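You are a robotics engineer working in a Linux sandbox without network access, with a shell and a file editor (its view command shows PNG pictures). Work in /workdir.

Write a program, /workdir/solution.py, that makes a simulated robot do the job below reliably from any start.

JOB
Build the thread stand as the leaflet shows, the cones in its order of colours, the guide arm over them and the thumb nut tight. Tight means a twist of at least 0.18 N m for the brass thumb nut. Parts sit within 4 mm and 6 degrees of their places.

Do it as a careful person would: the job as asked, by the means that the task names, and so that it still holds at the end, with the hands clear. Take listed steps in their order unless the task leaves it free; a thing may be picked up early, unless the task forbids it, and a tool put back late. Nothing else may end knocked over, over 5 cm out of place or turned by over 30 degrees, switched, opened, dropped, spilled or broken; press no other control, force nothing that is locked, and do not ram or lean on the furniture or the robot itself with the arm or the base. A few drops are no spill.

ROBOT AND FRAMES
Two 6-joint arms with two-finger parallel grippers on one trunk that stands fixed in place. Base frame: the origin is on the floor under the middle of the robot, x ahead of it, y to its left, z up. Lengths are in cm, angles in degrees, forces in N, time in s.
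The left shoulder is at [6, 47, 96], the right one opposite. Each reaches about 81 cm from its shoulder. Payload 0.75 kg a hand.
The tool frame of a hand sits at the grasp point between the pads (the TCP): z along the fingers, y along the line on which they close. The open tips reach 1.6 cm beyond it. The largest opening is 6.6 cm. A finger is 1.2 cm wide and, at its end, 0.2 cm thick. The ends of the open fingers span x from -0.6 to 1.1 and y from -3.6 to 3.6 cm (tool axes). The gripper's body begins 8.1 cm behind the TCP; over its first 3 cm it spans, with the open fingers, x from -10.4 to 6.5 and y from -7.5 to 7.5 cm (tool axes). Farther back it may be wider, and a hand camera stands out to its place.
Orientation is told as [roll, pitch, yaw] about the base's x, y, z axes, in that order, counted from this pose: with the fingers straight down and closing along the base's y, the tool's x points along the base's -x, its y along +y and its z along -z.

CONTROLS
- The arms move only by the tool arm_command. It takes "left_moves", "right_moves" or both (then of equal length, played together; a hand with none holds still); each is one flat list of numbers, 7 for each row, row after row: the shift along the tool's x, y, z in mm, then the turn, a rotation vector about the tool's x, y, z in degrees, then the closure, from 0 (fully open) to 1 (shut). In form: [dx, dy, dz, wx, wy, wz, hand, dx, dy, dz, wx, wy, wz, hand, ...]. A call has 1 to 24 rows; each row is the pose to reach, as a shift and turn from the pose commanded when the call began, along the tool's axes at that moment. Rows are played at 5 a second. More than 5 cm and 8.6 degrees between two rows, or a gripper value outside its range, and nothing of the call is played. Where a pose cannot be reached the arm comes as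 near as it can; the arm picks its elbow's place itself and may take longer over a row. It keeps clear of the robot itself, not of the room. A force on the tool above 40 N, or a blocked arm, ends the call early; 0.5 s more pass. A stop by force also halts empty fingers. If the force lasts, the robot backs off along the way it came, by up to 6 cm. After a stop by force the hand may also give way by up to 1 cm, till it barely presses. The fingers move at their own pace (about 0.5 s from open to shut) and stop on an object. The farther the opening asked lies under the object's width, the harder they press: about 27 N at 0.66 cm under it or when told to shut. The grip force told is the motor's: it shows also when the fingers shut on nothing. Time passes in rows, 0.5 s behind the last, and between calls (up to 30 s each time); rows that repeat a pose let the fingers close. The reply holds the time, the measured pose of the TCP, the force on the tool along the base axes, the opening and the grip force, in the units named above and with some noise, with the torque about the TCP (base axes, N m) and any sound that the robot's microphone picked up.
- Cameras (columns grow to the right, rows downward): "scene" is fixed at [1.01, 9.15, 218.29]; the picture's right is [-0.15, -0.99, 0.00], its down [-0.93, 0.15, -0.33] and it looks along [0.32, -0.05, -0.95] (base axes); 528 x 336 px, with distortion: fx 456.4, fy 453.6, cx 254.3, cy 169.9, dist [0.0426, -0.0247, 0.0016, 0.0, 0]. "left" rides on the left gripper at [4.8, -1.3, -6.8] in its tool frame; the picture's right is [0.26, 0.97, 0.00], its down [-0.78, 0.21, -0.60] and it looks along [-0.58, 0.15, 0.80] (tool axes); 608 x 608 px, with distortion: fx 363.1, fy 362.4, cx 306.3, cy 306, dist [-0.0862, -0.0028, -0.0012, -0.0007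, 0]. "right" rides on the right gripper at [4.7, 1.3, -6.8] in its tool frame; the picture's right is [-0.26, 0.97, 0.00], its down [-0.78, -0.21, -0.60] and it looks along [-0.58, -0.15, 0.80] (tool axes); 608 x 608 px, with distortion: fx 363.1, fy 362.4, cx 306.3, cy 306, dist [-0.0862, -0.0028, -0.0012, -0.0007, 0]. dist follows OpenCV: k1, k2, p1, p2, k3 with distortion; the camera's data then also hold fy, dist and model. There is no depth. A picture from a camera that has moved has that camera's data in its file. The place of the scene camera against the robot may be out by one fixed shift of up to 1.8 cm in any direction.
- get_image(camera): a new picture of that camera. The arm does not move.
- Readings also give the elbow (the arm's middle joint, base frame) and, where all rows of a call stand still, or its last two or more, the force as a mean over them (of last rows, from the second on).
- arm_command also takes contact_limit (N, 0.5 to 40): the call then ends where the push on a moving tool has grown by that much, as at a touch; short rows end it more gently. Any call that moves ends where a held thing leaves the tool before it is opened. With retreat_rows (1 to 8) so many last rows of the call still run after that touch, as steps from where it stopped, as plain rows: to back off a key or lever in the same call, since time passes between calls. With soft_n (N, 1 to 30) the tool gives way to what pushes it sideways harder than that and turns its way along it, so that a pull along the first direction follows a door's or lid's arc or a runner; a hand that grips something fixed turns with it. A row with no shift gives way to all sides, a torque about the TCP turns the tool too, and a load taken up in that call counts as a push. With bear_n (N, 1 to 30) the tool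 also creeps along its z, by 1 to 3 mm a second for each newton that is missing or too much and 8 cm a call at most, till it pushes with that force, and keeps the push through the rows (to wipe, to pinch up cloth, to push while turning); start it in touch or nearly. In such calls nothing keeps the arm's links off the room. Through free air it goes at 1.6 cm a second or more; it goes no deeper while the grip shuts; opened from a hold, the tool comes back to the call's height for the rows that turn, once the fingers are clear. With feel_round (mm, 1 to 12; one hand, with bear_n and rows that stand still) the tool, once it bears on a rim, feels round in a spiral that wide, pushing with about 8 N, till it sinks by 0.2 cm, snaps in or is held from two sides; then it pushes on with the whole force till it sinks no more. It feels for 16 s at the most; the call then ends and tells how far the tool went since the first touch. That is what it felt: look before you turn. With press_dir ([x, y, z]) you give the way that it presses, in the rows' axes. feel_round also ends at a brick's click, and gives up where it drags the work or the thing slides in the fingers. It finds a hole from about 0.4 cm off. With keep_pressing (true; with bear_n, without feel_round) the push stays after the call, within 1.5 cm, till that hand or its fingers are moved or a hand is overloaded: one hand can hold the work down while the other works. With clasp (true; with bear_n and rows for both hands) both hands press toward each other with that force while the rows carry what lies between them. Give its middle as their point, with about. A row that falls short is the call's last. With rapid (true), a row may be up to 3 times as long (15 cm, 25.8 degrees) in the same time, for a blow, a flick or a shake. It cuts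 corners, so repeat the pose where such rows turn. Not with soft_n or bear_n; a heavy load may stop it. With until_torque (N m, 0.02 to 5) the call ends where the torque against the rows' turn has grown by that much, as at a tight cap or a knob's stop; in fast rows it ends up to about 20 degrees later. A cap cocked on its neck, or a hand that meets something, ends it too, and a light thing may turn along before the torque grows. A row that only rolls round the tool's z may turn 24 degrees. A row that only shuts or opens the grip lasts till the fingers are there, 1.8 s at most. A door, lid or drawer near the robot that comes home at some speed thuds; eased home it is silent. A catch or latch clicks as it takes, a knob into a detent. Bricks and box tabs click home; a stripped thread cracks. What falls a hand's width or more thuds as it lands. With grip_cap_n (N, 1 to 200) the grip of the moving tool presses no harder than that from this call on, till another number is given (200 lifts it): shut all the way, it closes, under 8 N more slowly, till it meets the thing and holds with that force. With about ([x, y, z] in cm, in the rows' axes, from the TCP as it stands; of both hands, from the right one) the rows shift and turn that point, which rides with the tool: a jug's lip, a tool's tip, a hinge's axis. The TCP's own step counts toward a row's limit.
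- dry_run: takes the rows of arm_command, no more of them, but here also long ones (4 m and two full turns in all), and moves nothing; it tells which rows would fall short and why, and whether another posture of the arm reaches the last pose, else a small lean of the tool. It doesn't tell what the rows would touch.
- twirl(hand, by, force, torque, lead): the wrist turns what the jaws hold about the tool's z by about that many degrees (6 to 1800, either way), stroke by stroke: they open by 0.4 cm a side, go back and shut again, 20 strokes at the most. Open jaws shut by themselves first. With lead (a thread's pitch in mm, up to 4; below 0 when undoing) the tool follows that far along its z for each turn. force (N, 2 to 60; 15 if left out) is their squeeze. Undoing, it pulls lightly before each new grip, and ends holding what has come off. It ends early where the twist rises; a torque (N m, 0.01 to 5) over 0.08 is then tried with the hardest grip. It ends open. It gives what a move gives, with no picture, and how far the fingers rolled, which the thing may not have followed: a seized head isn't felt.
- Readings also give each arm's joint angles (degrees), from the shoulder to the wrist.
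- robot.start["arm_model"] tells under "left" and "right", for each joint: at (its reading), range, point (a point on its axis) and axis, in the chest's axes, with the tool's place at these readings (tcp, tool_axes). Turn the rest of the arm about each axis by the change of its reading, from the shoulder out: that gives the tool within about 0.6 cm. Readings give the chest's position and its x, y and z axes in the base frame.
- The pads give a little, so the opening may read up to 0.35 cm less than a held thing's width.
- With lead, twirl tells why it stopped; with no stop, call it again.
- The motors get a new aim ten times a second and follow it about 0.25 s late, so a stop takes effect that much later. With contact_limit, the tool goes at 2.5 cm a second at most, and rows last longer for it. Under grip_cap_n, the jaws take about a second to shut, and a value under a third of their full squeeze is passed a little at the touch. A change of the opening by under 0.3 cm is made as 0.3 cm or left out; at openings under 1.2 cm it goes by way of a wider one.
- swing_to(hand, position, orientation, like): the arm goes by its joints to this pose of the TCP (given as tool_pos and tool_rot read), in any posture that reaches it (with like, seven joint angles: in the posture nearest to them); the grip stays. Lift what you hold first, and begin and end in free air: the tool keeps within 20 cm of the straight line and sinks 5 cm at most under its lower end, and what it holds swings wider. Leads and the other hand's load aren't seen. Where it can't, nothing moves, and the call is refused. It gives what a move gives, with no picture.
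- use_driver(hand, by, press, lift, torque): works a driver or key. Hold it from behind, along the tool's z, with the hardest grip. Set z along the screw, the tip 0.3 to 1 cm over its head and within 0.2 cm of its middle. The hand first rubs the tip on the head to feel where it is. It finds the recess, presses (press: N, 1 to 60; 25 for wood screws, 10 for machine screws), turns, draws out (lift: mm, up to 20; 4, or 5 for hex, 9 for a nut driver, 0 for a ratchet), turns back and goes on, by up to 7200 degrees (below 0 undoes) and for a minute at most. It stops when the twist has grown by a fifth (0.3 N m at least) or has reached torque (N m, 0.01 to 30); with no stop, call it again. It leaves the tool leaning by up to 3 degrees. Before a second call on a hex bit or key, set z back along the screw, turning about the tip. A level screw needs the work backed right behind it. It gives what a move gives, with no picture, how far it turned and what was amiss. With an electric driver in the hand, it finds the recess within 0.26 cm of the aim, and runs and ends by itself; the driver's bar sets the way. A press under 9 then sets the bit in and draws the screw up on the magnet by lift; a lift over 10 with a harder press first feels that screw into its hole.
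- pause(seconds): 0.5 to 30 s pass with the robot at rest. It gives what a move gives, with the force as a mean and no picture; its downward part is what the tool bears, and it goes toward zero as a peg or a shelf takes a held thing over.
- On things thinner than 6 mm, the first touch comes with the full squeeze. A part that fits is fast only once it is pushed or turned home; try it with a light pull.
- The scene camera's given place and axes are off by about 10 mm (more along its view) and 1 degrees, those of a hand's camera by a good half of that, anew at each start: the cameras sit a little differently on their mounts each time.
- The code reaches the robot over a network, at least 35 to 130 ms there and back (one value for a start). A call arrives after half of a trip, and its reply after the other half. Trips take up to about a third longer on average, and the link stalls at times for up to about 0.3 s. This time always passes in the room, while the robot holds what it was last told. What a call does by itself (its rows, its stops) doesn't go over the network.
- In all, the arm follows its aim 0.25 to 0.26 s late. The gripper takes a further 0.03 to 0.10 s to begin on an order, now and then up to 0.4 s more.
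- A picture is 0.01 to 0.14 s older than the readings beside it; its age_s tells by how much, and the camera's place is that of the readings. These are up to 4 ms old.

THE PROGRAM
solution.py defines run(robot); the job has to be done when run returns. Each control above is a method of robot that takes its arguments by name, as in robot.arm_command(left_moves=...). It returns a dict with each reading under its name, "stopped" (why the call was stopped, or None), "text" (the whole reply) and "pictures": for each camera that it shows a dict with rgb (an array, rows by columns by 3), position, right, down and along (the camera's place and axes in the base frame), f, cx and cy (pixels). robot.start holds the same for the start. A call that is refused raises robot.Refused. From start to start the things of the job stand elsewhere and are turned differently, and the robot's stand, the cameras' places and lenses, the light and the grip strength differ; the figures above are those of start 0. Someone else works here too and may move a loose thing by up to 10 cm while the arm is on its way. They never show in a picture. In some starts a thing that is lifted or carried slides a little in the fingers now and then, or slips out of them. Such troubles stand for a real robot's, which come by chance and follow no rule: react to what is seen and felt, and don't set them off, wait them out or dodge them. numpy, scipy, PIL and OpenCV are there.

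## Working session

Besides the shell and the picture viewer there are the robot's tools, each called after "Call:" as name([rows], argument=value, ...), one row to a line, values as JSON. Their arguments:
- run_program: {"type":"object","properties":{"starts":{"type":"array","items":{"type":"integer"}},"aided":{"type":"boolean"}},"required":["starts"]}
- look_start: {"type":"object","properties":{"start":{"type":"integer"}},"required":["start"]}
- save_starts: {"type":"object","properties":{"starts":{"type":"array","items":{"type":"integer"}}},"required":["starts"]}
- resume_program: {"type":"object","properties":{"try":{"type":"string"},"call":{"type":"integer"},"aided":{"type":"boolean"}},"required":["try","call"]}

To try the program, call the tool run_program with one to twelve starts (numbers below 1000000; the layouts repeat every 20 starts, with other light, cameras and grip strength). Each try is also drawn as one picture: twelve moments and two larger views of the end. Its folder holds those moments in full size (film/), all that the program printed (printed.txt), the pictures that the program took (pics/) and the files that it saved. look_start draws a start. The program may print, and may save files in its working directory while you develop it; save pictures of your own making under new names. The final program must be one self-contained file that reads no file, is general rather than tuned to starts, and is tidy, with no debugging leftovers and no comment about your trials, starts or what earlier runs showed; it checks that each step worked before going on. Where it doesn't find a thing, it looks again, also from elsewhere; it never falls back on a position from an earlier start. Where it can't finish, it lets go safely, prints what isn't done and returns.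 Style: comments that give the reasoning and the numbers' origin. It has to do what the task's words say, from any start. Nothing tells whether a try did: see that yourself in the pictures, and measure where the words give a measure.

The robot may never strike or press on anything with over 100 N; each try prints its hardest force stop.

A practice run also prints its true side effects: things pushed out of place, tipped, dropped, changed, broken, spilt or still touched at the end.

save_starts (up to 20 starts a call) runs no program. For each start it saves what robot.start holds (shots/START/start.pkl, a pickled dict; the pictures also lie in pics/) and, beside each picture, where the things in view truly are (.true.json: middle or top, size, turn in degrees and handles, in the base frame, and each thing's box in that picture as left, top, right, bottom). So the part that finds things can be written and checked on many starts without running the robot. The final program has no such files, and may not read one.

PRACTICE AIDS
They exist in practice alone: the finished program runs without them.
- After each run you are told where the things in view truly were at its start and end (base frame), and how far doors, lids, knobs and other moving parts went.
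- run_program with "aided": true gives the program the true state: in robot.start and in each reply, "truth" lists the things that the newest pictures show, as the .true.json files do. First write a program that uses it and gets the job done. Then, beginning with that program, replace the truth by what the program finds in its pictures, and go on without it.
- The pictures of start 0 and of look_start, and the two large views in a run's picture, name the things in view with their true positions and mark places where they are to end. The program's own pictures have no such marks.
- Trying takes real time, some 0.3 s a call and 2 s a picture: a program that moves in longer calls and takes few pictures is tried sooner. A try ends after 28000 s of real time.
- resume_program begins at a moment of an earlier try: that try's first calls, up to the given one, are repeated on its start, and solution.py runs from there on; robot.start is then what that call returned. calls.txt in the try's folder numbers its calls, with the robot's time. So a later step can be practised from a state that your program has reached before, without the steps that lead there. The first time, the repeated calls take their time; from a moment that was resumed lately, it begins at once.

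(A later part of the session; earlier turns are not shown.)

```bash
cd /workdir; wc -l src/*.py dev/*.py; cat src/a_geometry.py src/b_shapes.py
```

```text
   197 src/a_geometry.py
   201 src/b_shapes.py
   202 src/c_vision.py
   158 src/d_belief.py
   227 src/e_scene.py
   132 src/f_arm.py
   137 src/g_room.py
   105 src/h_plan.py
   226 src/i_job.py
    54 src/j_build.py
    64 dev/ba.py
   134 dev/core.py
    75 dev/dbg.py
    71 dev/devlib.py
    20 dev/e1.py
    48 dev/e2.py
    30 dev/e3.py
    12 dev/e4.py
    16 dev/lay.py
     6 dev/lay2.py
    42 dev/lib.py
    39 dev/load.py
    11 dev/m1.py
    49 dev/models.py
    11 dev/mont.py
    10 dev/ov.py
    21 dev/plot.py
    19 dev/pv.py
    30 dev/s1.py
    26 dev/s2.py
    20 dev/s3.py
    21 dev/s4.py
    25 dev/s5.py
   173 dev/shape.py
    20 dev/t0.py
    17 dev/t1.py
    57 dev/t10.py
     8 dev/t2.py
    32 dev/t3.py
    19 dev/t4.py
    29 dev/t5.py
    15 dev/t6.py
    44 dev/t7.py
    12 dev/t8.py
    36 dev/t9.py
  2901 total
import itertools
import math

import cv2
import numpy as np
from scipy.spatial.transform import Rotation

# ---------------------------------------------------------------------------------------------
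# Geometry. Lengths are in cm. A pose is a 4 x 4 matrix; a twist is [shift, turn in radians].
# ---------------------------------------------------------------------------------------------

UP = np.array([0.0, 0.0, 1.0])
FINGERS_DOWN = np.diag([-1.0, 1.0, -1.0])
DEG = math.pi / 180


def unit(v):
    v = np.asarray(v, float)
    return v / np.linalg.norm(v, axis=-1, keepdims=True)


def rot(vector):
    return cv2.Rodrigues(np.asarray(vector, float))[0]


def rotvec(R):
    return Rotation.from_matrix(R).as_rotvec()


def rz(degrees):
    return rot(UP * degrees * DEG)


def pose(R=None, p=(0, 0, 0)):
    T = np.eye(4)
    if R is not None:
        T[:3, :3] = R
    T[:3, 3] = p
    return T


def inv(T):
    return pose(T[:3, :3].T, -T[:3, :3].T @ T[:3, 3])


def apply(T, points):
    return np.asarray(points, float) @ T[:3, :3].T + T[:3, 3]


def nudged(T, twist):
    return pose(rot(twist[3:]) @ T[:3, :3], T[:3, 3] + twist[:3])


def twist_between(A, B):
    return np.r_[B[:3, 3] - A[:3, 3], rotvec(B[:3, :3] @ A[:3, :3].T)]


def raised(T, height):
    return pose(T[:3, :3], T[:3, 3] + UP * height)


def carried(twists, lever):
    """The same twists (one a column), told about a point `lever` farther on."""
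    return np.vstack([twists[:3] + np.cross(twists[3:].T, lever).T, twists[3:]])


def both_ways(R):
    return np.kron(np.eye(2), R)


def angle(a, b):
    return math.degrees(math.acos(np.clip(unit(a) @ unit(b), -1, 1)))


def bearing(v):
    return math.degrees(math.atan2(v[1], v[0]))


def wrapped(degrees, period=360):
    return (degrees + period / 2) % period - period / 2


def spread(shift, turn):
    """Covariance of a twist from its standard deviations in cm and degrees."""
    return np.diag(np.r_[np.broadcast_to(shift, 3), np.broadcast_to(turn, 3) * DEG] ** 2)


def grip_axes(heading, tilt):
    """Tool axes with level jaws, the fingers `tilt` degrees from straight down toward `heading`.

    The hand camera is then under the fingers, where it sees a held part's foot and the seat below."""
    return rz(heading) @ rot([0, -tilt * DEG, 0]) @ FINGERS_DOWN


def to_rpy(R):
    return Rotation.from_matrix(R @ FINGERS_DOWN).as_euler("xyz", degrees=True)


def from_rpy(rpy):
    return Rotation.from_euler("xyz", rpy, degrees=True).as_matrix() @ FINGERS_DOWN


class Kinematics:
    """An arm as robot.start describes it: yaw, shoulder, elbow and a wrist of three crossing axes."""
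    JOINTS = [0, 1, 3, 4, 5, 6]  # the third of the seven readings has no range

    def __init__(self, start, side):
        model = start["arm_model"][side]
        chest = pose(np.array(start["chest axes"], float).T, start["chest position"])
        self.points = apply(chest, np.array(model["point"])[self.JOINTS])
        self.axes = unit(np.array(model["axis"])[self.JOINTS] @ chest[:3, :3].T)
        self.range = np.array(model["range"], float)[self.JOINTS]
        u, _, vt = np.linalg.svd(np.array(model["tool_axes"]).T)
        self.tool = chest @ pose(u @ vt, model["tcp"])
        self.tool, self.points, self.axes = self.chain(-np.array(model["at"], float)[self.JOINTS])
        self.shoulder = self.points[1]
        upper, fore = self.points[2] - self.points[1], self.points[4] - self.points[2]
        self.upper, self.fore = np.linalg.norm(upper), np.linalg.norm(fore)
        self.upper_lean = math.atan2(upper[0], upper[2])
        self.hand = np.linalg.norm(self.tool[:3, 3] - self.points[4])
        self.signs = np.sign(self.axes[[0, 3, 5], 2])

    def chain(self, q):
        """The tool's pose, and a point on each joint's axis with that axis."""
        R, p, points, axes = np.eye(3), np.zeros(3), np.empty((6, 3)), np.empty((6, 3))
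        for j in range(6):
            points[j], axes[j] = R @ self.points[j] + p, R @ self.axes[j]
            R = R @ rot(self.axes[j] * q[j] * DEG)
            p = points[j] - R @ self.points[j]
        return pose(R, p) @ self.tool, points, axes

    def forward(self, q):
        return self.chain(q)[0]

    def jacobian(self, q):
        """The tool's twist for one degree of each joint."""
        T, points, axes = self.chain(q)
        return np.vstack([np.cross(axes, T[:3, 3] - points).T, axes.T]) * DEG

    def inverse(self, T):
        """Joint angles with the elbow up and the forearm rolled by 90 degrees at most, or None."""
        w = T[:3, 3] - self.hand * T[:3, 2] - self.shoulder
        d = np.linalg.norm(w)
        if not 5 < d < self.upper + self.fore - 0.02:
            return None
        yaw, lean = math.atan2(w[1], w[0]), math.atan2(math.hypot(w[0], w[1]), w[2])
        shoulder = lean - math.acos((self.upper ** 2 + d * d - self.fore ** 2) / (2 * self.upper * d)) - self.upper_lean
        fore = lean + math.acos((self.fore ** 2 + d * d - self.upper ** 2) / (2 * self.fore * d))
        M = (rot(UP * yaw) @ rot([0, fore, 0])).T @ T[:3, :3] @ self.tool[:3, :3].T
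        s = math.copysign(1, M[0, 2])
        wrist = math.atan2(s * M[1, 2], s * M[0, 2]), s * math.acos(np.clip(M[2, 2], -1, 1)), math.atan2(s * M[2, 1], -s * M[2, 0])
        return np.degrees([yaw * self.signs[0], shoulder, fore - shoulder,
                           wrist[0] * self.signs[1], wrist[1], wrist[2] * self.signs[2]])

    @staticmethod
    def nearest(q, like):
        """Of the wrist's two postures for the same pose, the one nearer to `like`."""
        flipped = np.r_[q[:3], wrapped(q[3] + 180), -q[4], wrapped(q[5] + 180)]
        return min((q, flipped), key=lambda c: np.abs(c - like).sum())

    def refined(self, q, T):
        """Joint readings are rounded to 0.1 degrees (1 mm at full reach); the tool's pose is finer."""
        weights = np.r_[[1 / 0.01] * 3, [1 / (0.03 * DEG)] * 3]
        rows = np.vstack([self.jacobian(q) * weights[:, None], np.eye(6) / 0.05])
        misses = np.r_[twist_between(self.forward(q), T) * weights, np.zeros(6)]
        return q + np.linalg.lstsq(rows, misses, rcond=None)[0]

    def levers(self, q):
        """Gravity's lever (m) about each joint, summed over the elbow, the wrist and the hand."""
        T, points, axes = self.chain(q)
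        masses = np.array([points[2], points[4], points[4] + 8 * T[:3, 2]])
        arms = np.cross(masses[None] - points[:, None], -UP) @ axes[:, :, None]
        return (arms[..., 0] * (np.arange(6)[:, None] < [2, 3, 6])).sum(1) / 100


class Lens:
    def __init__(self, picture):
        self.f = np.array([picture["f"], picture.get("fy", picture["f"])], float)
        self.c = np.array([picture["cx"], picture["cy"]], float)
        self.dist = np.array(picture.get("dist", np.zeros(5)), float)

    def project(self, points):
        z = np.maximum(points[..., 2], 1e-3)
        x, y = np.clip(points[..., 0] / z, -9, 9), np.clip(points[..., 1] / z, -9, 9)
        k1, k2, p1, p2, k3 = self.dist
        r2 = np.minimum(x * x + y * y, 2.5)  # farther out the polynomial would fold points back into view
        gain = 1 + r2 * (k1 + r2 * (k2 + r2 * k3))
        u = x * gain + 2 * p1 * x * y + p2 * (r2 + 2 * x * x)
        v = y * gain + p1 * (r2 + 2 * y * y) + 2 * p2 * x * y
        return np.stack([u, v], -1) * self.f + self.c


def camera_pose(picture):
    u, _, vt = np.linalg.svd(np.array([picture["right"], picture["down"], picture["along"]], float).T)
    return pose(u @ vt, picture["position"])


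# ---------------------------------------------------------------------------------------------
# Shapes: the edges a thing shows from a viewpoint, and the volume by which it hides others
# ---------------------------------------------------------------------------------------------

CIRCLE = np.c_[np.cos(np.arange(32) * math.pi / 16), np.sin(np.arange(32) * math.pi / 16)]


def oblong(x0, x1, y0, y1):
    return np.array([[x1, y0], [x1, y1], [x0, y1], [x0, y0]], float)


SQUARE = oblong(-1, 1, -1, 1)


def ring(outline, z):
    return np.c_[outline, np.full(len(outline), float(z))]


def rounded(corners, radius, inset=0.0):
    """A convex polygon (anticlockwise) with rounded corners, drawn in by `inset`."""
    corners, out = np.asarray(corners, float), []
    for before, corner, after in zip(np.roll(corners, 1, 0), corners, np.roll(corners, -1, 0)):
        n1, n2 = (unit([d[1], -d[0]]) for d in (corner - before, after - corner))
        centre = corner - radius * (n1 + n2) / (1 + n1 @ n2)
        out += [centre + (radius - inset) * unit(n1 + s * (n2 - n1)) for s in np.linspace(0, 1, 6)]
    return np.array(out)


class Shape:
    """Edge samples with their two faces' normals, and convex pieces for the hiding test."""

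    def __init__(self, spacing=0.31):  # cm between samples: 3 to 14 pixels in the hand cameras
        self.spacing, self.pieces = spacing, []
        self.points, self.steps, self.left, self.right = (np.zeros((0, 3)) for _ in range(4))
        self.crease, self.sunk = np.zeros(0, bool), np.zeros(0)

    def loft(self, rings, creases=(), upright_creases=False, skip=()):
        """Join rings that run outward along the bottom, up the outside, inward and down the bore."""
        rings = np.array(rings, float)
        turned = np.roll(rings, -1, 1)
        normals = np.cross(turned[:-1] - rings[1:], turned[1:] - rings[:-1])
        normals /= np.linalg.norm(normals, axis=2, keepdims=True) + 1e-12
        level = np.broadcast_to(UP, (1,) + rings.shape[1:])
        normals = np.concatenate([-level, normals, level])
        heights = rings[:, :, 2].mean(1)
        for k in range(len(rings)):
            if k not in skip:
                # An edge inside a bore's mouth is in view if the spot straight above it is.
                sunk = heights[:k + 1].max() - heights[k]
                self.add_edges(rings[k], turned[k], normals[k], normals[k + 1], k in creases, sunk)
            if k and heights[k] > heights[k - 1] + 1e-3:
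                self.add_edges(rings[k - 1], rings[k], np.roll(normals[k], 1, 0), normals[k], upright_creases, 0.0)
                planes, corners = np.vstack([normals[k], UP, -UP]), np.vstack(rings[k - 1:k + 1])
                self.pieces.append((planes, (corners @ planes.T).max(0), corners))
        self.centre = (self.points.min(0) + self.points.max(0)) / 2
        self.radius = np.linalg.norm(self.points - self.centre, axis=1).max()
        return self

    def lathe(self, profile, at=(0, 0), outline=CIRCLE, **marks):
        return self.loft([ring(outline * r + at, z) for r, z in profile], **marks)

    def block(self, x0, x1, y0, y1, z0, z1, **marks):
        return self.loft([ring(oblong(x0, x1, y0, y1), z) for z in (z0, z1)], **marks)

    def add_edges(self, a, b, left, right, crease, sunk):
        count = np.ceil(np.linalg.norm(b - a, axis=1) / self.spacing).astype(int)
        i = np.repeat(np.arange(len(a)), count)
        steps = (b - a)[i] / count[i, None]
        number = np.arange(len(i)) - np.repeat(np.cumsum(count) - count, count) + 0.5
        self.points = np.vstack([self.points, a[i] + number[:, None] * steps])
        self.steps = np.vstack([self.steps, steps])
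        self.left, self.right = np.vstack([self.left, left[i]]), np.vstack([self.right, right[i]])
        self.crease, self.sunk = np.r_[self.crease, np.full(len(i), crease)], np.r_[self.sunk, np.full(len(i), sunk)]

    def showing(self, eye):
        """The samples that face an eye given in the shape's frame, and which of them are outline."""
        ray = eye - self.points
        left, right = (ray * self.left).sum(1) > 0, (ray * self.right).sum(1) > 0
        index = np.flatnonzero((left != right) | (self.crease & left))
        return index, (left != right)[index]

    def hides(self, eye, points, margin):
        """Which points lie behind the shape, grown by `margin` (all in the shape's frame)."""
        hidden, rays = np.zeros(len(points), bool), points - eye
        nearest = np.clip(rays @ (self.centre - eye) / (rays * rays).sum(1), 0, 1)[:, None] * rays + eye
        near = np.flatnonzero(np.linalg.norm(nearest - self.centre, axis=1) < self.radius + 0.2 + abs(margin))
        for planes, offsets, _ in self.pieces if len(near) else ():
            gap = offsets + margin - planes @ eye
            if margin < 0:
                gap[-2:] -= 0.9 * margin  # pieces that are stacked must not part
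            rate = rays[near] @ planes.T
            t = gap / np.where(np.abs(rate) < 1e-9, 1e-9, rate)
            hidden[near] |= np.where(rate < 0, t, 0).max(1) < np.where(rate >= 0, t, 1).min(1)
        return hidden


def cylinder(radius, z0, z1, x=0.0, y=0.0):
    return pose(None, [x, y, (z0 + z1) / 2]), [0, 0, (z1 - z0) / 2, radius]


def cuboid(x0, x1, y0, y1, z0, z1, frame=np.eye(4)):
    return frame @ pose(None, [(x0 + x1) / 2, (y0 + y1) / 2, (z0 + z1) / 2]), [(x1 - x0) / 2, (y1 - y0) / 2, (z1 - z0) / 2, 0]


class Kind:
    """A sort of thing: its edges, its colour class, and the solids that the hands keep clear of.

    `symmetry` is the turn about its upright axis after which it looks the same (0: any turn)."""

    def __init__(self, name, paint, symmetry, shape, solids):
        self.name, self.paint, self.symmetry, self.shape, self.solids = name, paint, symmetry, shape, solids
        self.height = shape.points[:, 2].max()


# The kit's sizes, measured by fitting these outlines to close pictures of the parts. Each origin is in
# the middle of the underside, except where told.
PITCH, SOCKET_X, BOSS_TOP, SOCKET_TOP = 9.5, 6.0, 3.2, 5.2
HOLE_FLOOR = 0.6  # height of the floors of all holes in the base and in the rack
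RACK_TOP, RACK_SPINDLES, RACK_MAST = 3.6, (7.5, 3.0, -1.5), -7.0
SPINDLE_TOP, MAST_SHOULDER, TENON_TOP, STUD_TOP, HUB_TOP = 9.5, 19.0, 20.75, 21.95, 1.8
LEAFLET_FACE = pose(rot([0, 30.2 * DEG, 0]), [0, 0, 0.5])  # x into the sheet, z up along it
LEAFLET_WIDTH, LEAFLET_LENGTH = 42.0, 30.0


def base_kind():
    """Origin under the middle boss, x toward the socket."""
    corners = [(-3.88, 13.92), (-3.88, -13.92), (4.47, -13.92), (8.27, -2.86), (8.27, 2.86), (4.47, 13.92)]
    shape = Shape(0.4).loft([ring(rounded(corners, 1.9, inset), z) for inset, z in ((0, 0), (0, 0.8), (0.06, 0.94), (0.2, 1))])
    solids = [cuboid(-3.9, 5.5, -13.9, 13.9, 0, 1), cuboid(5.5, 8.3, -9, 9, 0, 1), cuboid(4.8, 7.2, -1.2, 1.2, 1, SOCKET_TOP)]
    for y in (-PITCH, 0, PITCH):
        shape.lathe([(1.4, 1), (1.2, BOSS_TOP), (0.54, BOSS_TOP), (0.43, 3.1), (0.43, 2.2)], (0, y), creases=(0, 1, 3), skip=(4,))
        solids.append(cylinder(1.35, 1, BOSS_TOP, 0, y))
    shape.lathe([(1.2, 1), (1.2, SOCKET_TOP), (0.7, SOCKET_TOP), (0.63, 5.1), (0.63, 4.2)], (SOCKET_X, 0), SQUARE,
                creases=(0, 1, 3), upright_creases=True, skip=(4,))
    return Kind("base", "slate", 360, shape, solids)


def guide_kind():
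    """Origin under the hub's hole, x pointing away from the cross bar."""
    stem, bar = (-5.3, -1.2, -0.6, 0.6, 0, 1.2), (-6.7, -5.3, -10.7, 10.7, 0, 1.2)
    shape = Shape().lathe([(1.2, 0), (1.2, HUB_TOP), (0.48, HUB_TOP), (0.43, 1.7), (0.43, 0.8)], outline=SQUARE,
                          creases=(1, 3), upright_creases=True, skip=(4,))
    shape.block(*stem, creases=(1,)).block(*bar, creases=(1,), upright_creases=True)
    for y in (-PITCH, 0, PITCH):
        shape.lathe([(0.49, 1.2), (0.49, 1.25)], (-SOCKET_X, y), CIRCLE[::2], creases=(1,), skip=(0,))
    return Kind("guide arm", "white", 360, shape, [cuboid(-1.2, 1.2, -1.2, 1.2, 0, HUB_TOP), cuboid(*stem), cuboid(*bar)])


def leaflet_kind():
    """Origin at the middle of the lower edge; the sheet leans back along x."""
    edge = oblong(-0.03, 0.03, -LEAFLET_WIDTH / 2, LEAFLET_WIDTH / 2)
    shape = Shape(0.8).loft([ring(edge, 0.5), ring(edge, 0.5) + LEAFLET_FACE[:3, 2] * LEAFLET_LENGTH])
    return Kind("leaflet", "white", 360, shape, [cuboid(-0.2, 0.6, -21.2, 21.2, 0, LEAFLET_LENGTH, LEAFLET_FACE),
                                                 cuboid(0, 19.3, -21, 21, 0, 0.5)])


BASE, GUIDE, LEAFLET = base_kind(), guide_kind(), leaflet_kind()
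RACK = Kind("rack", "vivid", 180, Shape(0.4).block(-2.2, 2.2, -10, 10, 0, RACK_TOP, creases=(0, 1), upright_creases=True),
            [cuboid(-2.2, 2.2, -10, 10, 0, RACK_TOP)])
SPINDLE = Kind("spindle", None, 0, Shape(0.2).lathe([(0.3, 0), (0.4, 0.1), (0.4, 9.4), (0.3, SPINDLE_TOP)]),
               [cylinder(0.4, 0, SPINDLE_TOP)])
MAST = Kind("mast", None, 90,
            Shape(0.25).lathe([(0.6, 0), (0.6, MAST_SHOULDER), (0.39, MAST_SHOULDER), (0.39, TENON_TOP)], outline=SQUARE,
                              creases=(1, 3), upright_creases=True).lathe([(0.29, TENON_TOP), (0.29, STUD_TOP)], skip=(0,)),
            [cuboid(-0.6, 0.6, -0.6, 0.6, 0, MAST_SHOULDER), cylinder(0.45, MAST_SHOULDER, STUD_TOP)])
DISH = Kind("dish", "white", 0,
            Shape().lathe([(3, 0), (3, 0.46), (2.85, 0.46), (2.85, 0.25), (1, 0.25), (1, 1.6), (0.42, 1.6), (0.42, 0.6)],
                          creases=(1, 5, 6), skip=(2, 3, 4, 7)),
            [cylinder(3, 0, 0.35), cylinder(1, 0, 1.6)])
SLEEVE = Kind("sleeve", "black", 0,
              Shape(0.25).lathe([(1.54, 0), (1.64, 0.15), (1.37, 2.96), (1.22, 3.18), (0.44, 3.18), (0.44, 2.2)], creases=(4,), skip=(5,)),
              [cylinder(1.6, 0, 3.2)])
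CONE = Kind("cone", "vivid", 0,
            Shape().lathe([(2.05, 0), (2.05, 0.67), (2.58, 0.91), (2.8, 1.46), (2.04, 8.45), (1.75, 8.97), (1.34, 9.07), (1.29, 10),
                           (0.99, 10), (0.99, 9)], creases=(1, 6, 7, 8), skip=(9,)),
            [cylinder(2.8, 0, 4), cylinder(2.5, 4, 6.5), cylinder(2.25, 6.5, 9), cylinder(1.3, 9, 10)])
NUT = Kind("thumb nut", "vivid", 0,
           Shape().lathe([(0.7, 0), (0.7, 0.45), (1.22, 0.45), (1.37, 0.58), (1.37, 1.18), (1.22, 1.42), (0.31, 1.42), (0.31, 0.4)],
                         creases=(6,), skip=(7,)),
           [cylinder(1.4, 0, 1.42)])


def finger_shape(side):
    """A finger in the tool's frame, y counted from its pad: a wedge that bulges behind its middle."""
    rings = [[(1.9, 0.3, -8.1), (1.9, 2.8, -8.1), (-1.9, 2.8, -8.1), (-1.9, 0.3, -8.1)],
             [(2.7, 0.35, -5.5), (2.5, 2.9, -5.5), (-2.7, 2.9, -5.5), (-2.7, 0.6, -5.5)],
             [(2.1, 0.3, -4), (1.97, 2.61, -4), (-2.17, 2.61, -4), (-2.17, 0.55, -4)],
             [(0.83, 0, 1.66), (0.83, 0.17, 1.66), (-0.16, 0.17, 1.63), (-0.16, 0, 1.63)]]
    rings = (np.array(rings) * [1, side, 1])[:, ::side]
    return Shape().loft(rings[2:], skip=(0,)), Shape().loft(rings)


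FINGER_TIPS, FINGERS = zip(finger_shape(1), finger_shape(-1))
# The rest of the hand as blocks in the tool's frame: rail, hand camera, the block opposite it, and wrist.
HAND_BLOCKS = [(-2.8, 2.8, -7.5, 7.5, -11, -8.1), (4, 6.6, -2.9, 2.9, -9.2, -6.4), (-10.5, -3, -2.7, 2.7, -14.6, -9.4),
               (-3.2, 3.2, -3.2, 3.2, -23, -11)]
HAND = Shape(2.0)
for hand_block in HAND_BLOCKS:
    HAND.block(*hand_block)
```

```bash
cd /workdir; cat src/c_vision.py src/d_belief.py
```

```text
# ---------------------------------------------------------------------------------------------
# Pictures: colour classes, edges, and the fit of a shape to them
# ---------------------------------------------------------------------------------------------

def above(value, limit, softness):
    return np.clip(0.5 + (value - limit) / (2 * softness), 0, 1)


def pick(image, px):
    return cv2.remap(image, px.astype(np.float32), None, cv2.INTER_LINEAR, borderMode=cv2.BORDER_CONSTANT)


class View:
    """One picture, and the maps that are drawn from it."""
    # Brightness, and red-green and yellow-blue weighted up: shadows change the first, things all three.
    CHANNELS = np.array([[0.33, 0.34, 0.33], [0.7, -0.7, 0.0], [0.45, 0.45, -0.9]], np.float32)

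    def __init__(self, picture):
        self.rgb, self.lens = np.asarray(picture["rgb"], np.float32), Lens(picture)
        self.size = np.array(self.rgb.shape[1::-1])
        self.colour = cv2.GaussianBlur(self.rgb @ self.CHANNELS.T, (0, 0), 0.7)
        self.grain = 0.74 * float(np.median(np.abs(self.colour[2:, :, 0] - self.colour[:-2, :, 0])))
        self.free = np.ones(self.rgb.shape[:2], np.float32)  # 0 where the fingers are
        self.bench_colour, self.maps = np.full(3, 160, np.float32), {}

    def inside(self, px, border=4):
        return ((px > border) & (px < self.size - 1 - border)).all(-1)

    def balanced(self):
        """Log colour against the bench's grey, which takes out exposure and colour cast."""
        if "balanced" not in self.maps:
            self.maps["balanced"] = np.log((cv2.GaussianBlur(self.rgb, (0, 0), 1.0) + 6) / (self.bench_colour + 6))
        return self.maps["balanced"]

    def paint(self, name):
        """How surely each pixel is of a colour class; the limits lie halfway between bench and part."""
        if name not in self.maps:
            tone = self.balanced()
            light, chroma = tone.max(2), tone.max(2) - tone.min(2)
            self.maps[name] = {
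                "black": lambda: above(-light, 0.65, 0.15) * above(-chroma, -0.4, 0.1),
                "white": lambda: above(light, 0.12, 0.06) * above(-chroma, -0.25, 0.08),
                "slate": lambda: above(tone[..., 2] - tone[..., 0], 0.11, 0.04) * above(-chroma, -0.55, 0.1) * above(light, -1.0, 0.15),
                "vivid": lambda: above(chroma, 0.42, 0.12) * above(light, -1.1, 0.15),
            }[name]()
        return self.maps[name]

    def field(self, paint, level):
        """For the coarse search, at 1 / 2 ** level of the size: the colour class's slope (1 across a clean
        border) and the direction of edges as a doubled angle (of length 1 on a clean edge)."""
        if (paint, level) not in self.maps:
            def shrunk(image, scale):
                return cv2.resize(image, None, fx=1 / scale, fy=1 / scale, interpolation=cv2.INTER_AREA)

            def slopes(image):
                return cv2.Sobel(image, -1, 1, 0) / 8, cv2.Sobel(image, -1, 0, 1) / 8

            fine = 2 ** max(level - 1, 0)
            gx, gy = slopes(shrunk(self.colour, fine))
            xx, xy, yy = (gx * gx).sum(2), (gx * gy).sum(2), (gy * gy).sum(2)
            floor = 2 * self.grain / fine + 0.025 * shrunk(self.colour[..., 0], fine) + 0.5
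            lines = shrunk(np.dstack([xx - yy, 2 * xy]) / (xx + yy + floor ** 2)[..., None], 2 ** level / fine)
            borders = np.dstack(slopes(shrunk(self.paint(paint), 2 ** level))) if paint else np.zeros_like(lines)
            free = cv2.erode(shrunk(self.free, 2 ** level), np.ones((3, 3)))[..., None]
            self.maps[paint, level] = cv2.GaussianBlur(np.dstack([3.5 * borders, 1.3 * lines]) * free, (0, 0), 1.1)
        return self.maps[paint, level]

    def steps_across(self, px, normal, reach):
        """Sub-pixel offsets of the colour steps along each normal, and their strengths (0 to 1)."""
        line = px[:, None] + normal[:, None] * np.arange(-reach - 2, reach + 3)[None, :, None]
        along = np.c_[-normal[:, 1], normal[:, 0]][:, None]
        strips = [cv2.remap(self.colour, (line + along * u).astype(np.float32), None, cv2.INTER_LINEAR,
                            borderMode=cv2.BORDER_REPLICATE) for u in (-1.5, 0, 1.5)]
        mean = sum(strips) / 3
        slope = np.linalg.norm(mean[:, 2:] - mean[:, :-2], axis=2) / 2
        # A step counts for less if it is lost in the grain or crosses the predicted edge.
        crossing = np.linalg.norm(strips[2] - strips[0], axis=2)[:, 1:-1] / 3
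        floor = 1.5 * self.grain + 0.012 * mean[:, 1:-1, 0] + 0.3
        strength = slope ** 2 / (slope ** 2 + (2 * crossing) ** 2 + (2 * floor) ** 2)
        left, mid, right = slope[:, :-2], slope[:, 1:-1], slope[:, 2:]
        peak = (mid > left) & (mid >= right)
        shift = np.where(peak, 0.5 * (left - right) / np.minimum(left - 2 * mid + right, -1e-6), 0)
        # Of two steps close together the steeper one is more likely the thing's own edge.
        rank = np.sqrt(mid / (cv2.dilate(mid, np.ones((1, 9), np.uint8)) + 1e-6))
        return np.arange(-reach, reach + 1) + shift, np.where(peak, strength[:, 1:-1] * rank, 0)


def hidden_by(screens, eye, points):
    """Which points the screens, each (shape, pose, margin), hide from the eye."""
    hidden = np.zeros(len(points), bool)
    for shape, place, margin in screens if len(points) else ():
        back = inv(place)
        hidden |= shape.hides(apply(back, eye), apply(back, points), margin)
    return hidden


class Edges:
    """The edge samples of one placed shape that a camera can see."""

    def __init__(self, view, camera, shape, place, screens):
        self.view, self.camera = view, camera
        to_camera, eye = inv(camera) @ place, apply(inv(place), camera[:3, 3])
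        index, outline = shape.showing(eye)
        keep = ~shape.hides(eye, shape.points[index] + shape.sunk[index, None] * UP, -0.03)
        index, outline = index[keep], outline[keep]
        local = apply(to_camera, shape.points[index])
        keep = (local[:, 2] > 1) & view.inside(view.lens.project(local))
        keep[keep] = ~hidden_by(screens, camera[:3, 3], apply(place, shape.points[index[keep]] + shape.sunk[index[keep], None] * UP))
        self.share = keep.sum() / max(len(keep), 1)
        self.index, outline = index[keep], outline[keep]
        self.points = shape.points[self.index]
        self.px = view.lens.project(local[keep])
        step = view.lens.project(apply(to_camera, self.points + shape.steps[self.index])) - self.px
        length = np.linalg.norm(step, axis=1) + 1e-9
        self.normal = np.c_[step[:, 1], -step[:, 0]] / length[:, None]
        self.weight = np.minimum(length / 8, 1.0)  # samples nearer than 8 pixels share their errors
        # Normals point outward: away from the face that is turned to the eye.
        left, right = shape.left[self.index], shape.right[self.index]
        rays = unit(eye - self.points + 1e-9)
        outward = left * np.abs((right * rays).sum(1))[:, None] + right * np.abs((left * rays).sum(1))[:, None]
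        out = view.lens.project(apply(to_camera, self.points + 0.02 * unit(outward + 1e-9))) - self.px
        self.normal *= np.where((out * self.normal).sum(1) < 0, -1, 1)[:, None]
        # The rim is the part of the outline with no more of the shape itself behind it.
        beyond = eye + 3 * (self.points + 0.12 * unit(outward + 1e-9) - eye)
        self.rim = outline & ~shape.hides(eye, beyond, 0.0)

    def motion(self, place):
        """Each sample's pixel, and how a twist of the shape moves it (samples x 2 x 6)."""
        world = apply(place, self.points)
        local = apply(inv(self.camera), world)
        px = self.view.lens.project(local)
        slope = np.stack([self.view.lens.project(local + 0.01 * axis) - px for axis in self.camera[:3, :3]], 2) / 0.01
        return px, np.concatenate([slope, np.cross((world - place[:3, 3])[:, None], slope)], 2)

    def search(self, paint, place, root, rng):
        """The twist, within the doubt `root` @ normal noise, that lays the samples best on the picture.

        A swarm of guesses is scored on ever sharper maps; the best of each round breed the next."""
        chosen = rng.choice(len(self.px), min(len(self.px), 160), False, self.weight / self.weight.sum())
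        px, slope = (a[chosen] for a in self.motion(place))
        slope = (slope @ root).reshape(-1, 6)
        stiffness = slope.T @ slope / len(px)  # squared pixels for each unit of doubt
        nx, ny = self.normal[chosen].T
        pattern = np.c_[-nx * self.rim[chosen], -ny * self.rim[chosen], nx * nx - ny * ny, 2 * nx * ny].astype(np.float32)
        top = int(np.clip(round(math.log2(math.sqrt(np.trace(stiffness)) / 4 + 1e-9)), 0, 3))
        swarm = 1.3 * rng.standard_normal((2500, 6))
        for level, width in [(top, 2.0)] + [(k, 1.2) for k in range(top, -1, -1)] + [(0, 0.6)]:
            spots = (px + (swarm @ slope.T).reshape(len(swarm), -1, 2) + 0.5) / 2 ** level - 0.5
            score = pick(self.view.field(paint, level), spots).reshape(len(swarm), -1) @ pattern.ravel() / len(px)
            best = swarm[np.argsort(0.008 * (swarm ** 2).sum(1) - score)[:30]]
            step = np.linalg.cholesky(np.linalg.inv(4 * np.eye(6) + stiffness / (width * 2 ** level) ** 2))
            swarm = np.vstack([best, np.repeat(best, 30, 0) + rng.standard_normal((900, 6)) @ step.T])
        return root @ swarm[0]

    def match(self, place, steps, width):
        """Information and pull on the shape's twist from the colour steps within `width` pixels."""
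        px, slope = self.motion(place)
        miss = steps[0] - ((px - self.px) * self.normal).sum(1)[:, None]
        share = steps[1] * np.exp(-0.5 * (miss / width) ** 2)
        total = share.sum(1)
        self.support = total / (total + 0.25)
        # Blur may fatten or shift the whole outline by some 0.4 pixels, however many samples there are.
        rows = np.c_[(slope * self.normal[..., None]).sum(1), self.normal, self.rim]
        weighted = rows.T * self.weight * self.support / max(0.8 * width, 1.0) ** 2
        H, pull = weighted @ rows, weighted @ ((share * miss).sum(1) / (total + 1e-9))
        gain = H[:6, 6:] @ np.linalg.inv(H[6:, 6:] + np.eye(3) / 0.4 ** 2)
        return H[:6, :6] - gain @ H[6:, :6], pull[:6] - gain @ pull[6:]


class Fit:
    """Where a picture shows a shape that is expected at `place`, with the covariance `doubt`."""
    LEAST = 5  # independent samples, 40 pixels of edge; with fewer the shape counts as out of view

    def __init__(self, view, camera, shape, paint, place, doubt, screens, rng):
        self.in_view, self.support, self.contrast, self.share = False, 0.0, 0.0, 0.0
        values, vectors = np.linalg.eigh(doubt)
        root = vectors * np.sqrt(np.maximum(values, 0))
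        expected, edges = place, Edges(view, camera, shape, place, screens)
        if edges.weight.sum() < self.LEAST:
            return
        self.in_view, self.share = True, edges.share
        self.blur = math.sqrt(((edges.motion(place)[1] @ root) ** 2).sum() / len(edges.px))
        for scale in [1.0] * (self.blur > 2) + [5 / self.blur] * (self.blur > 15):
            place = nudged(place, edges.search(paint, place, root * scale, rng))
            edges = Edges(view, camera, shape, place, screens)
            if edges.weight.sum() < self.LEAST:
                return
        steps = view.steps_across(edges.px, edges.normal, 8)
        for width in (2.5, 2.5, 1.8, 1.8, 1.2, 1.2, 1.2):
            H, pull = edges.match(place, steps, width)
            so_far = twist_between(expected, place)
            doubts = np.linalg.solve(np.eye(6) + root.T @ H @ root, root.T @ (pull + H @ so_far))
            place = nudged(expected, root @ doubts)
        self.information, self.pull = edges.match(place, steps, 1.2)
        self.place, self.edges, self.surprise, self.share = place, edges, np.linalg.norm(doubts), edges.share
        self.support = np.average(edges.support, weights=edges.weight)
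        if paint and edges.rim.any():
            px, normal = edges.motion(place)[0][edges.rim], edges.normal[edges.rim]
            inner, outer = (pick(view.paint(paint), (px + s * normal)[None])[0] for s in (-3, 3))
            self.contrast = np.average(inner - outer, weights=edges.weight[edges.rim])


# ---------------------------------------------------------------------------------------------
# Belief: one Kalman filter over the arms' errors and the poses of all things.
# Its frame is the robot's base frame, lowered so that the bench's top is z = 0.
# ---------------------------------------------------------------------------------------------

BENCH_HEIGHT, BENCH_HEIGHT_DOUBT = 74.0, 2.0  # a desk's height; the first picture of the base measures it
STANDING = spread([1, 1, 0.01], [0.1, 0.1, 0])  # the doubts left to a round thing on the bench, for 1 cm


class Belief:
    def __init__(self):
        self.cov, self.owners = np.zeros((0, 0)), []

    def enrol(self, owner, size):
        owner.slot = slice(len(self.cov), len(self.cov) + size)
        self.cov = np.pad(self.cov, (0, size))
        self.owners.append(owner)

    def renew(self, slot, cov, link=None):
        """Give a slot a new value: `link` @ state plus noise of covariance `cov`."""
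        link = np.zeros((len(cov), len(self.cov))) if link is None else link
        across = link @ self.cov
        self.cov[slot, :], self.cov[:, slot] = across, across.T
        self.cov[slot, slot] = across @ link.T + cov

    def blank(self):
        return np.zeros((6, len(self.cov)))

    def absorb(self, relation, seen, information, pull):
        """Take in that a shape was `seen` at a pose; `relation` tells the expected pose and its slope."""
        done = np.zeros(len(self.cov))
        for _ in range(3):  # the first errors are degrees large, so the step is taken anew from where it led
            expected, slope = relation()
            across = self.cov @ slope.T
            gain = across @ np.linalg.inv(np.eye(6) + information @ slope @ across)
            step = gain @ (pull + information @ (twist_between(expected, seen) + slope @ done)) - done
            for owner in self.owners:
                owner.nudge(step[owner.slot])
            done += step
        self.cov -= gain @ information @ across.T
        self.cov = (self.cov + self.cov.T) / 2


class Thing:
    """Something on the bench or in a hand; `place` is then its pose in that hand's frame."""

    def __init__(self, belief, kind, place, doubt, link=None):
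        self.belief, self.kind, self.place = belief, kind, place
        self.holder, self.seat, self.tone = None, None, None
        self.sightings, self.misses = 0, 0
        belief.enrol(self, 6)
        belief.renew(self.slot, doubt, None if link is None else np.pad(link, ((0, 0), (0, 6))))

    def nudge(self, twist):
        self.place = nudged(self.place, twist)

    @property
    def world(self):
        return self.holder.tool @ self.place if self.holder else self.place

    def frame(self, offset=np.eye(4)):
        """The pose of a frame fixed to the thing, and how the filter's state moves it."""
        if self.holder:
            tool, slope = self.holder.frame()
            slope = carried(slope, tool[:3, :3] @ self.place[:3, 3])
        else:
            tool, slope = np.eye(4), self.belief.blank()
        slope[:, self.slot] = both_ways(tool[:3, :3])
        world = tool @ self.place
        return world @ offset, carried(slope, world[:3, :3] @ offset[:3, 3])

    def loosen(self, doubt):
        self.belief.cov[self.slot, self.slot] += doubt


class ArmModel:
    """Where a hand and its camera truly are, given what the motors read.

    The errors are joint zeros (degrees), the shift and lean of the arm's mount, a remainder that changes
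    as the arm moves on, and the camera's seat. Their sizes follow the robot's data sheet."""
    ZEROS, MOUNT, REST, SEAT = slice(0, 6), slice(6, 12), slice(12, 18), slice(18, 24)
    REMAINDER = spread(0.05, 0.1)

    def __init__(self, belief, start, side):
        self.belief, self.side, self.kin = belief, side, Kinematics(start, side)
        self.errors, self.seatings = np.zeros(24), 0
        self.errors[8] = -BENCH_HEIGHT
        belief.enrol(self, 24)
        cov = np.zeros((24, 24))
        cov[self.ZEROS, self.ZEROS] = np.diag(np.array([0.9, 0.9, 0.9, 2.7, 2.7, 2.7]) ** 2)
        cov[self.MOUNT, self.MOUNT] = spread(0.4, [0.35, 0.35, 0])
        cov[self.REST, self.REST] = self.REMAINDER
        cov[self.SEAT, self.SEAT] = spread([0.35, 0.35, 0.85], 0.35)
        belief.renew(self.slot, cov)
        self.q = np.array(start[side + "_joint angles"])[Kinematics.JOINTS]
        self.take_readings(start)
        self.seat = inv(self.read) @ camera_pose(start["pictures"][side])

    def nudge(self, step):
        self.errors += step

    def take_readings(self, reply):
        self.width = reply[self.side + "_width"]
        self.read_at(pose(from_rpy(reply[self.side + "_tool_rot"]), reply[self.side + "_tool_pos"]),
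                     np.array(reply[self.side + "_joint angles"])[Kinematics.JOINTS])

    def read_at(self, read, q):
        q = self.kin.refined(q, read)
        # What the model leaves unexplained stays much the same nearby, and is new some 25 degrees on.
        kept = math.exp(-np.linalg.norm(q - self.q) / 25)
        rest = np.arange(self.slot.start, self.slot.stop)[self.REST]
        link = self.belief.blank()
        link[:, rest] = kept * np.eye(6)
        self.belief.renew(slice(rest[0], rest[-1] + 1), (1 - kept ** 2) * self.REMAINDER, link)
        self.errors[self.REST] *= kept
        zeros = np.arange(self.slot.start, self.slot.stop)[self.ZEROS]
        self.belief.cov[zeros, zeros] += (1 - kept) * 0.03 ** 2
        self.read, self.q = read, q

    def mount(self):
        about = pose(None, self.kin.shoulder)
        return nudged(about, self.errors[self.MOUNT]) @ inv(about)

    def true_pose(self, q):
        return nudged(self.mount() @ self.kin.forward(q + self.errors[self.ZEROS]), self.errors[self.REST])

    def joints_for(self, T, like=None):
        """The readings at which the tool is truly at T, or None if that is out of reach."""
        q = self.kin.inverse(inv(self.mount()) @ nudged(T, -self.errors[self.REST]))
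        if q is None:
            return None
        return (q if like is None else self.kin.nearest(q, like)) - self.errors[self.ZEROS]

    @property
    def tool(self):
        return self.true_pose(self.q)

    def frame(self):
        tool, slope = self.tool, self.belief.blank()
        slope[:, self.slot][:, self.ZEROS] = self.kin.jacobian(self.q + self.errors[self.ZEROS])
        slope[:, self.slot][:, self.MOUNT] = carried(np.eye(6), tool[:3, 3] - apply(self.mount(), self.kin.shoulder))
        slope[:, self.slot][:, self.REST] = np.eye(6)
        return tool, slope

    def camera_seat(self):
        return self.seat @ nudged(np.eye(4), self.errors[self.SEAT])

    def camera_frame(self):
        tool, slope = self.frame()
        camera = tool @ self.camera_seat()
        slope = carried(slope, camera[:3, 3] - tool[:3, 3])
        slope[:, self.slot][:, self.SEAT] = both_ways(camera[:3, :3])
        return camera, slope

    def fingers(self, tool):
        return [(shape, tool @ pose(None, [0, side * self.width / 2, 0])) for shape, side in zip(FINGERS, (1, -1))]
```

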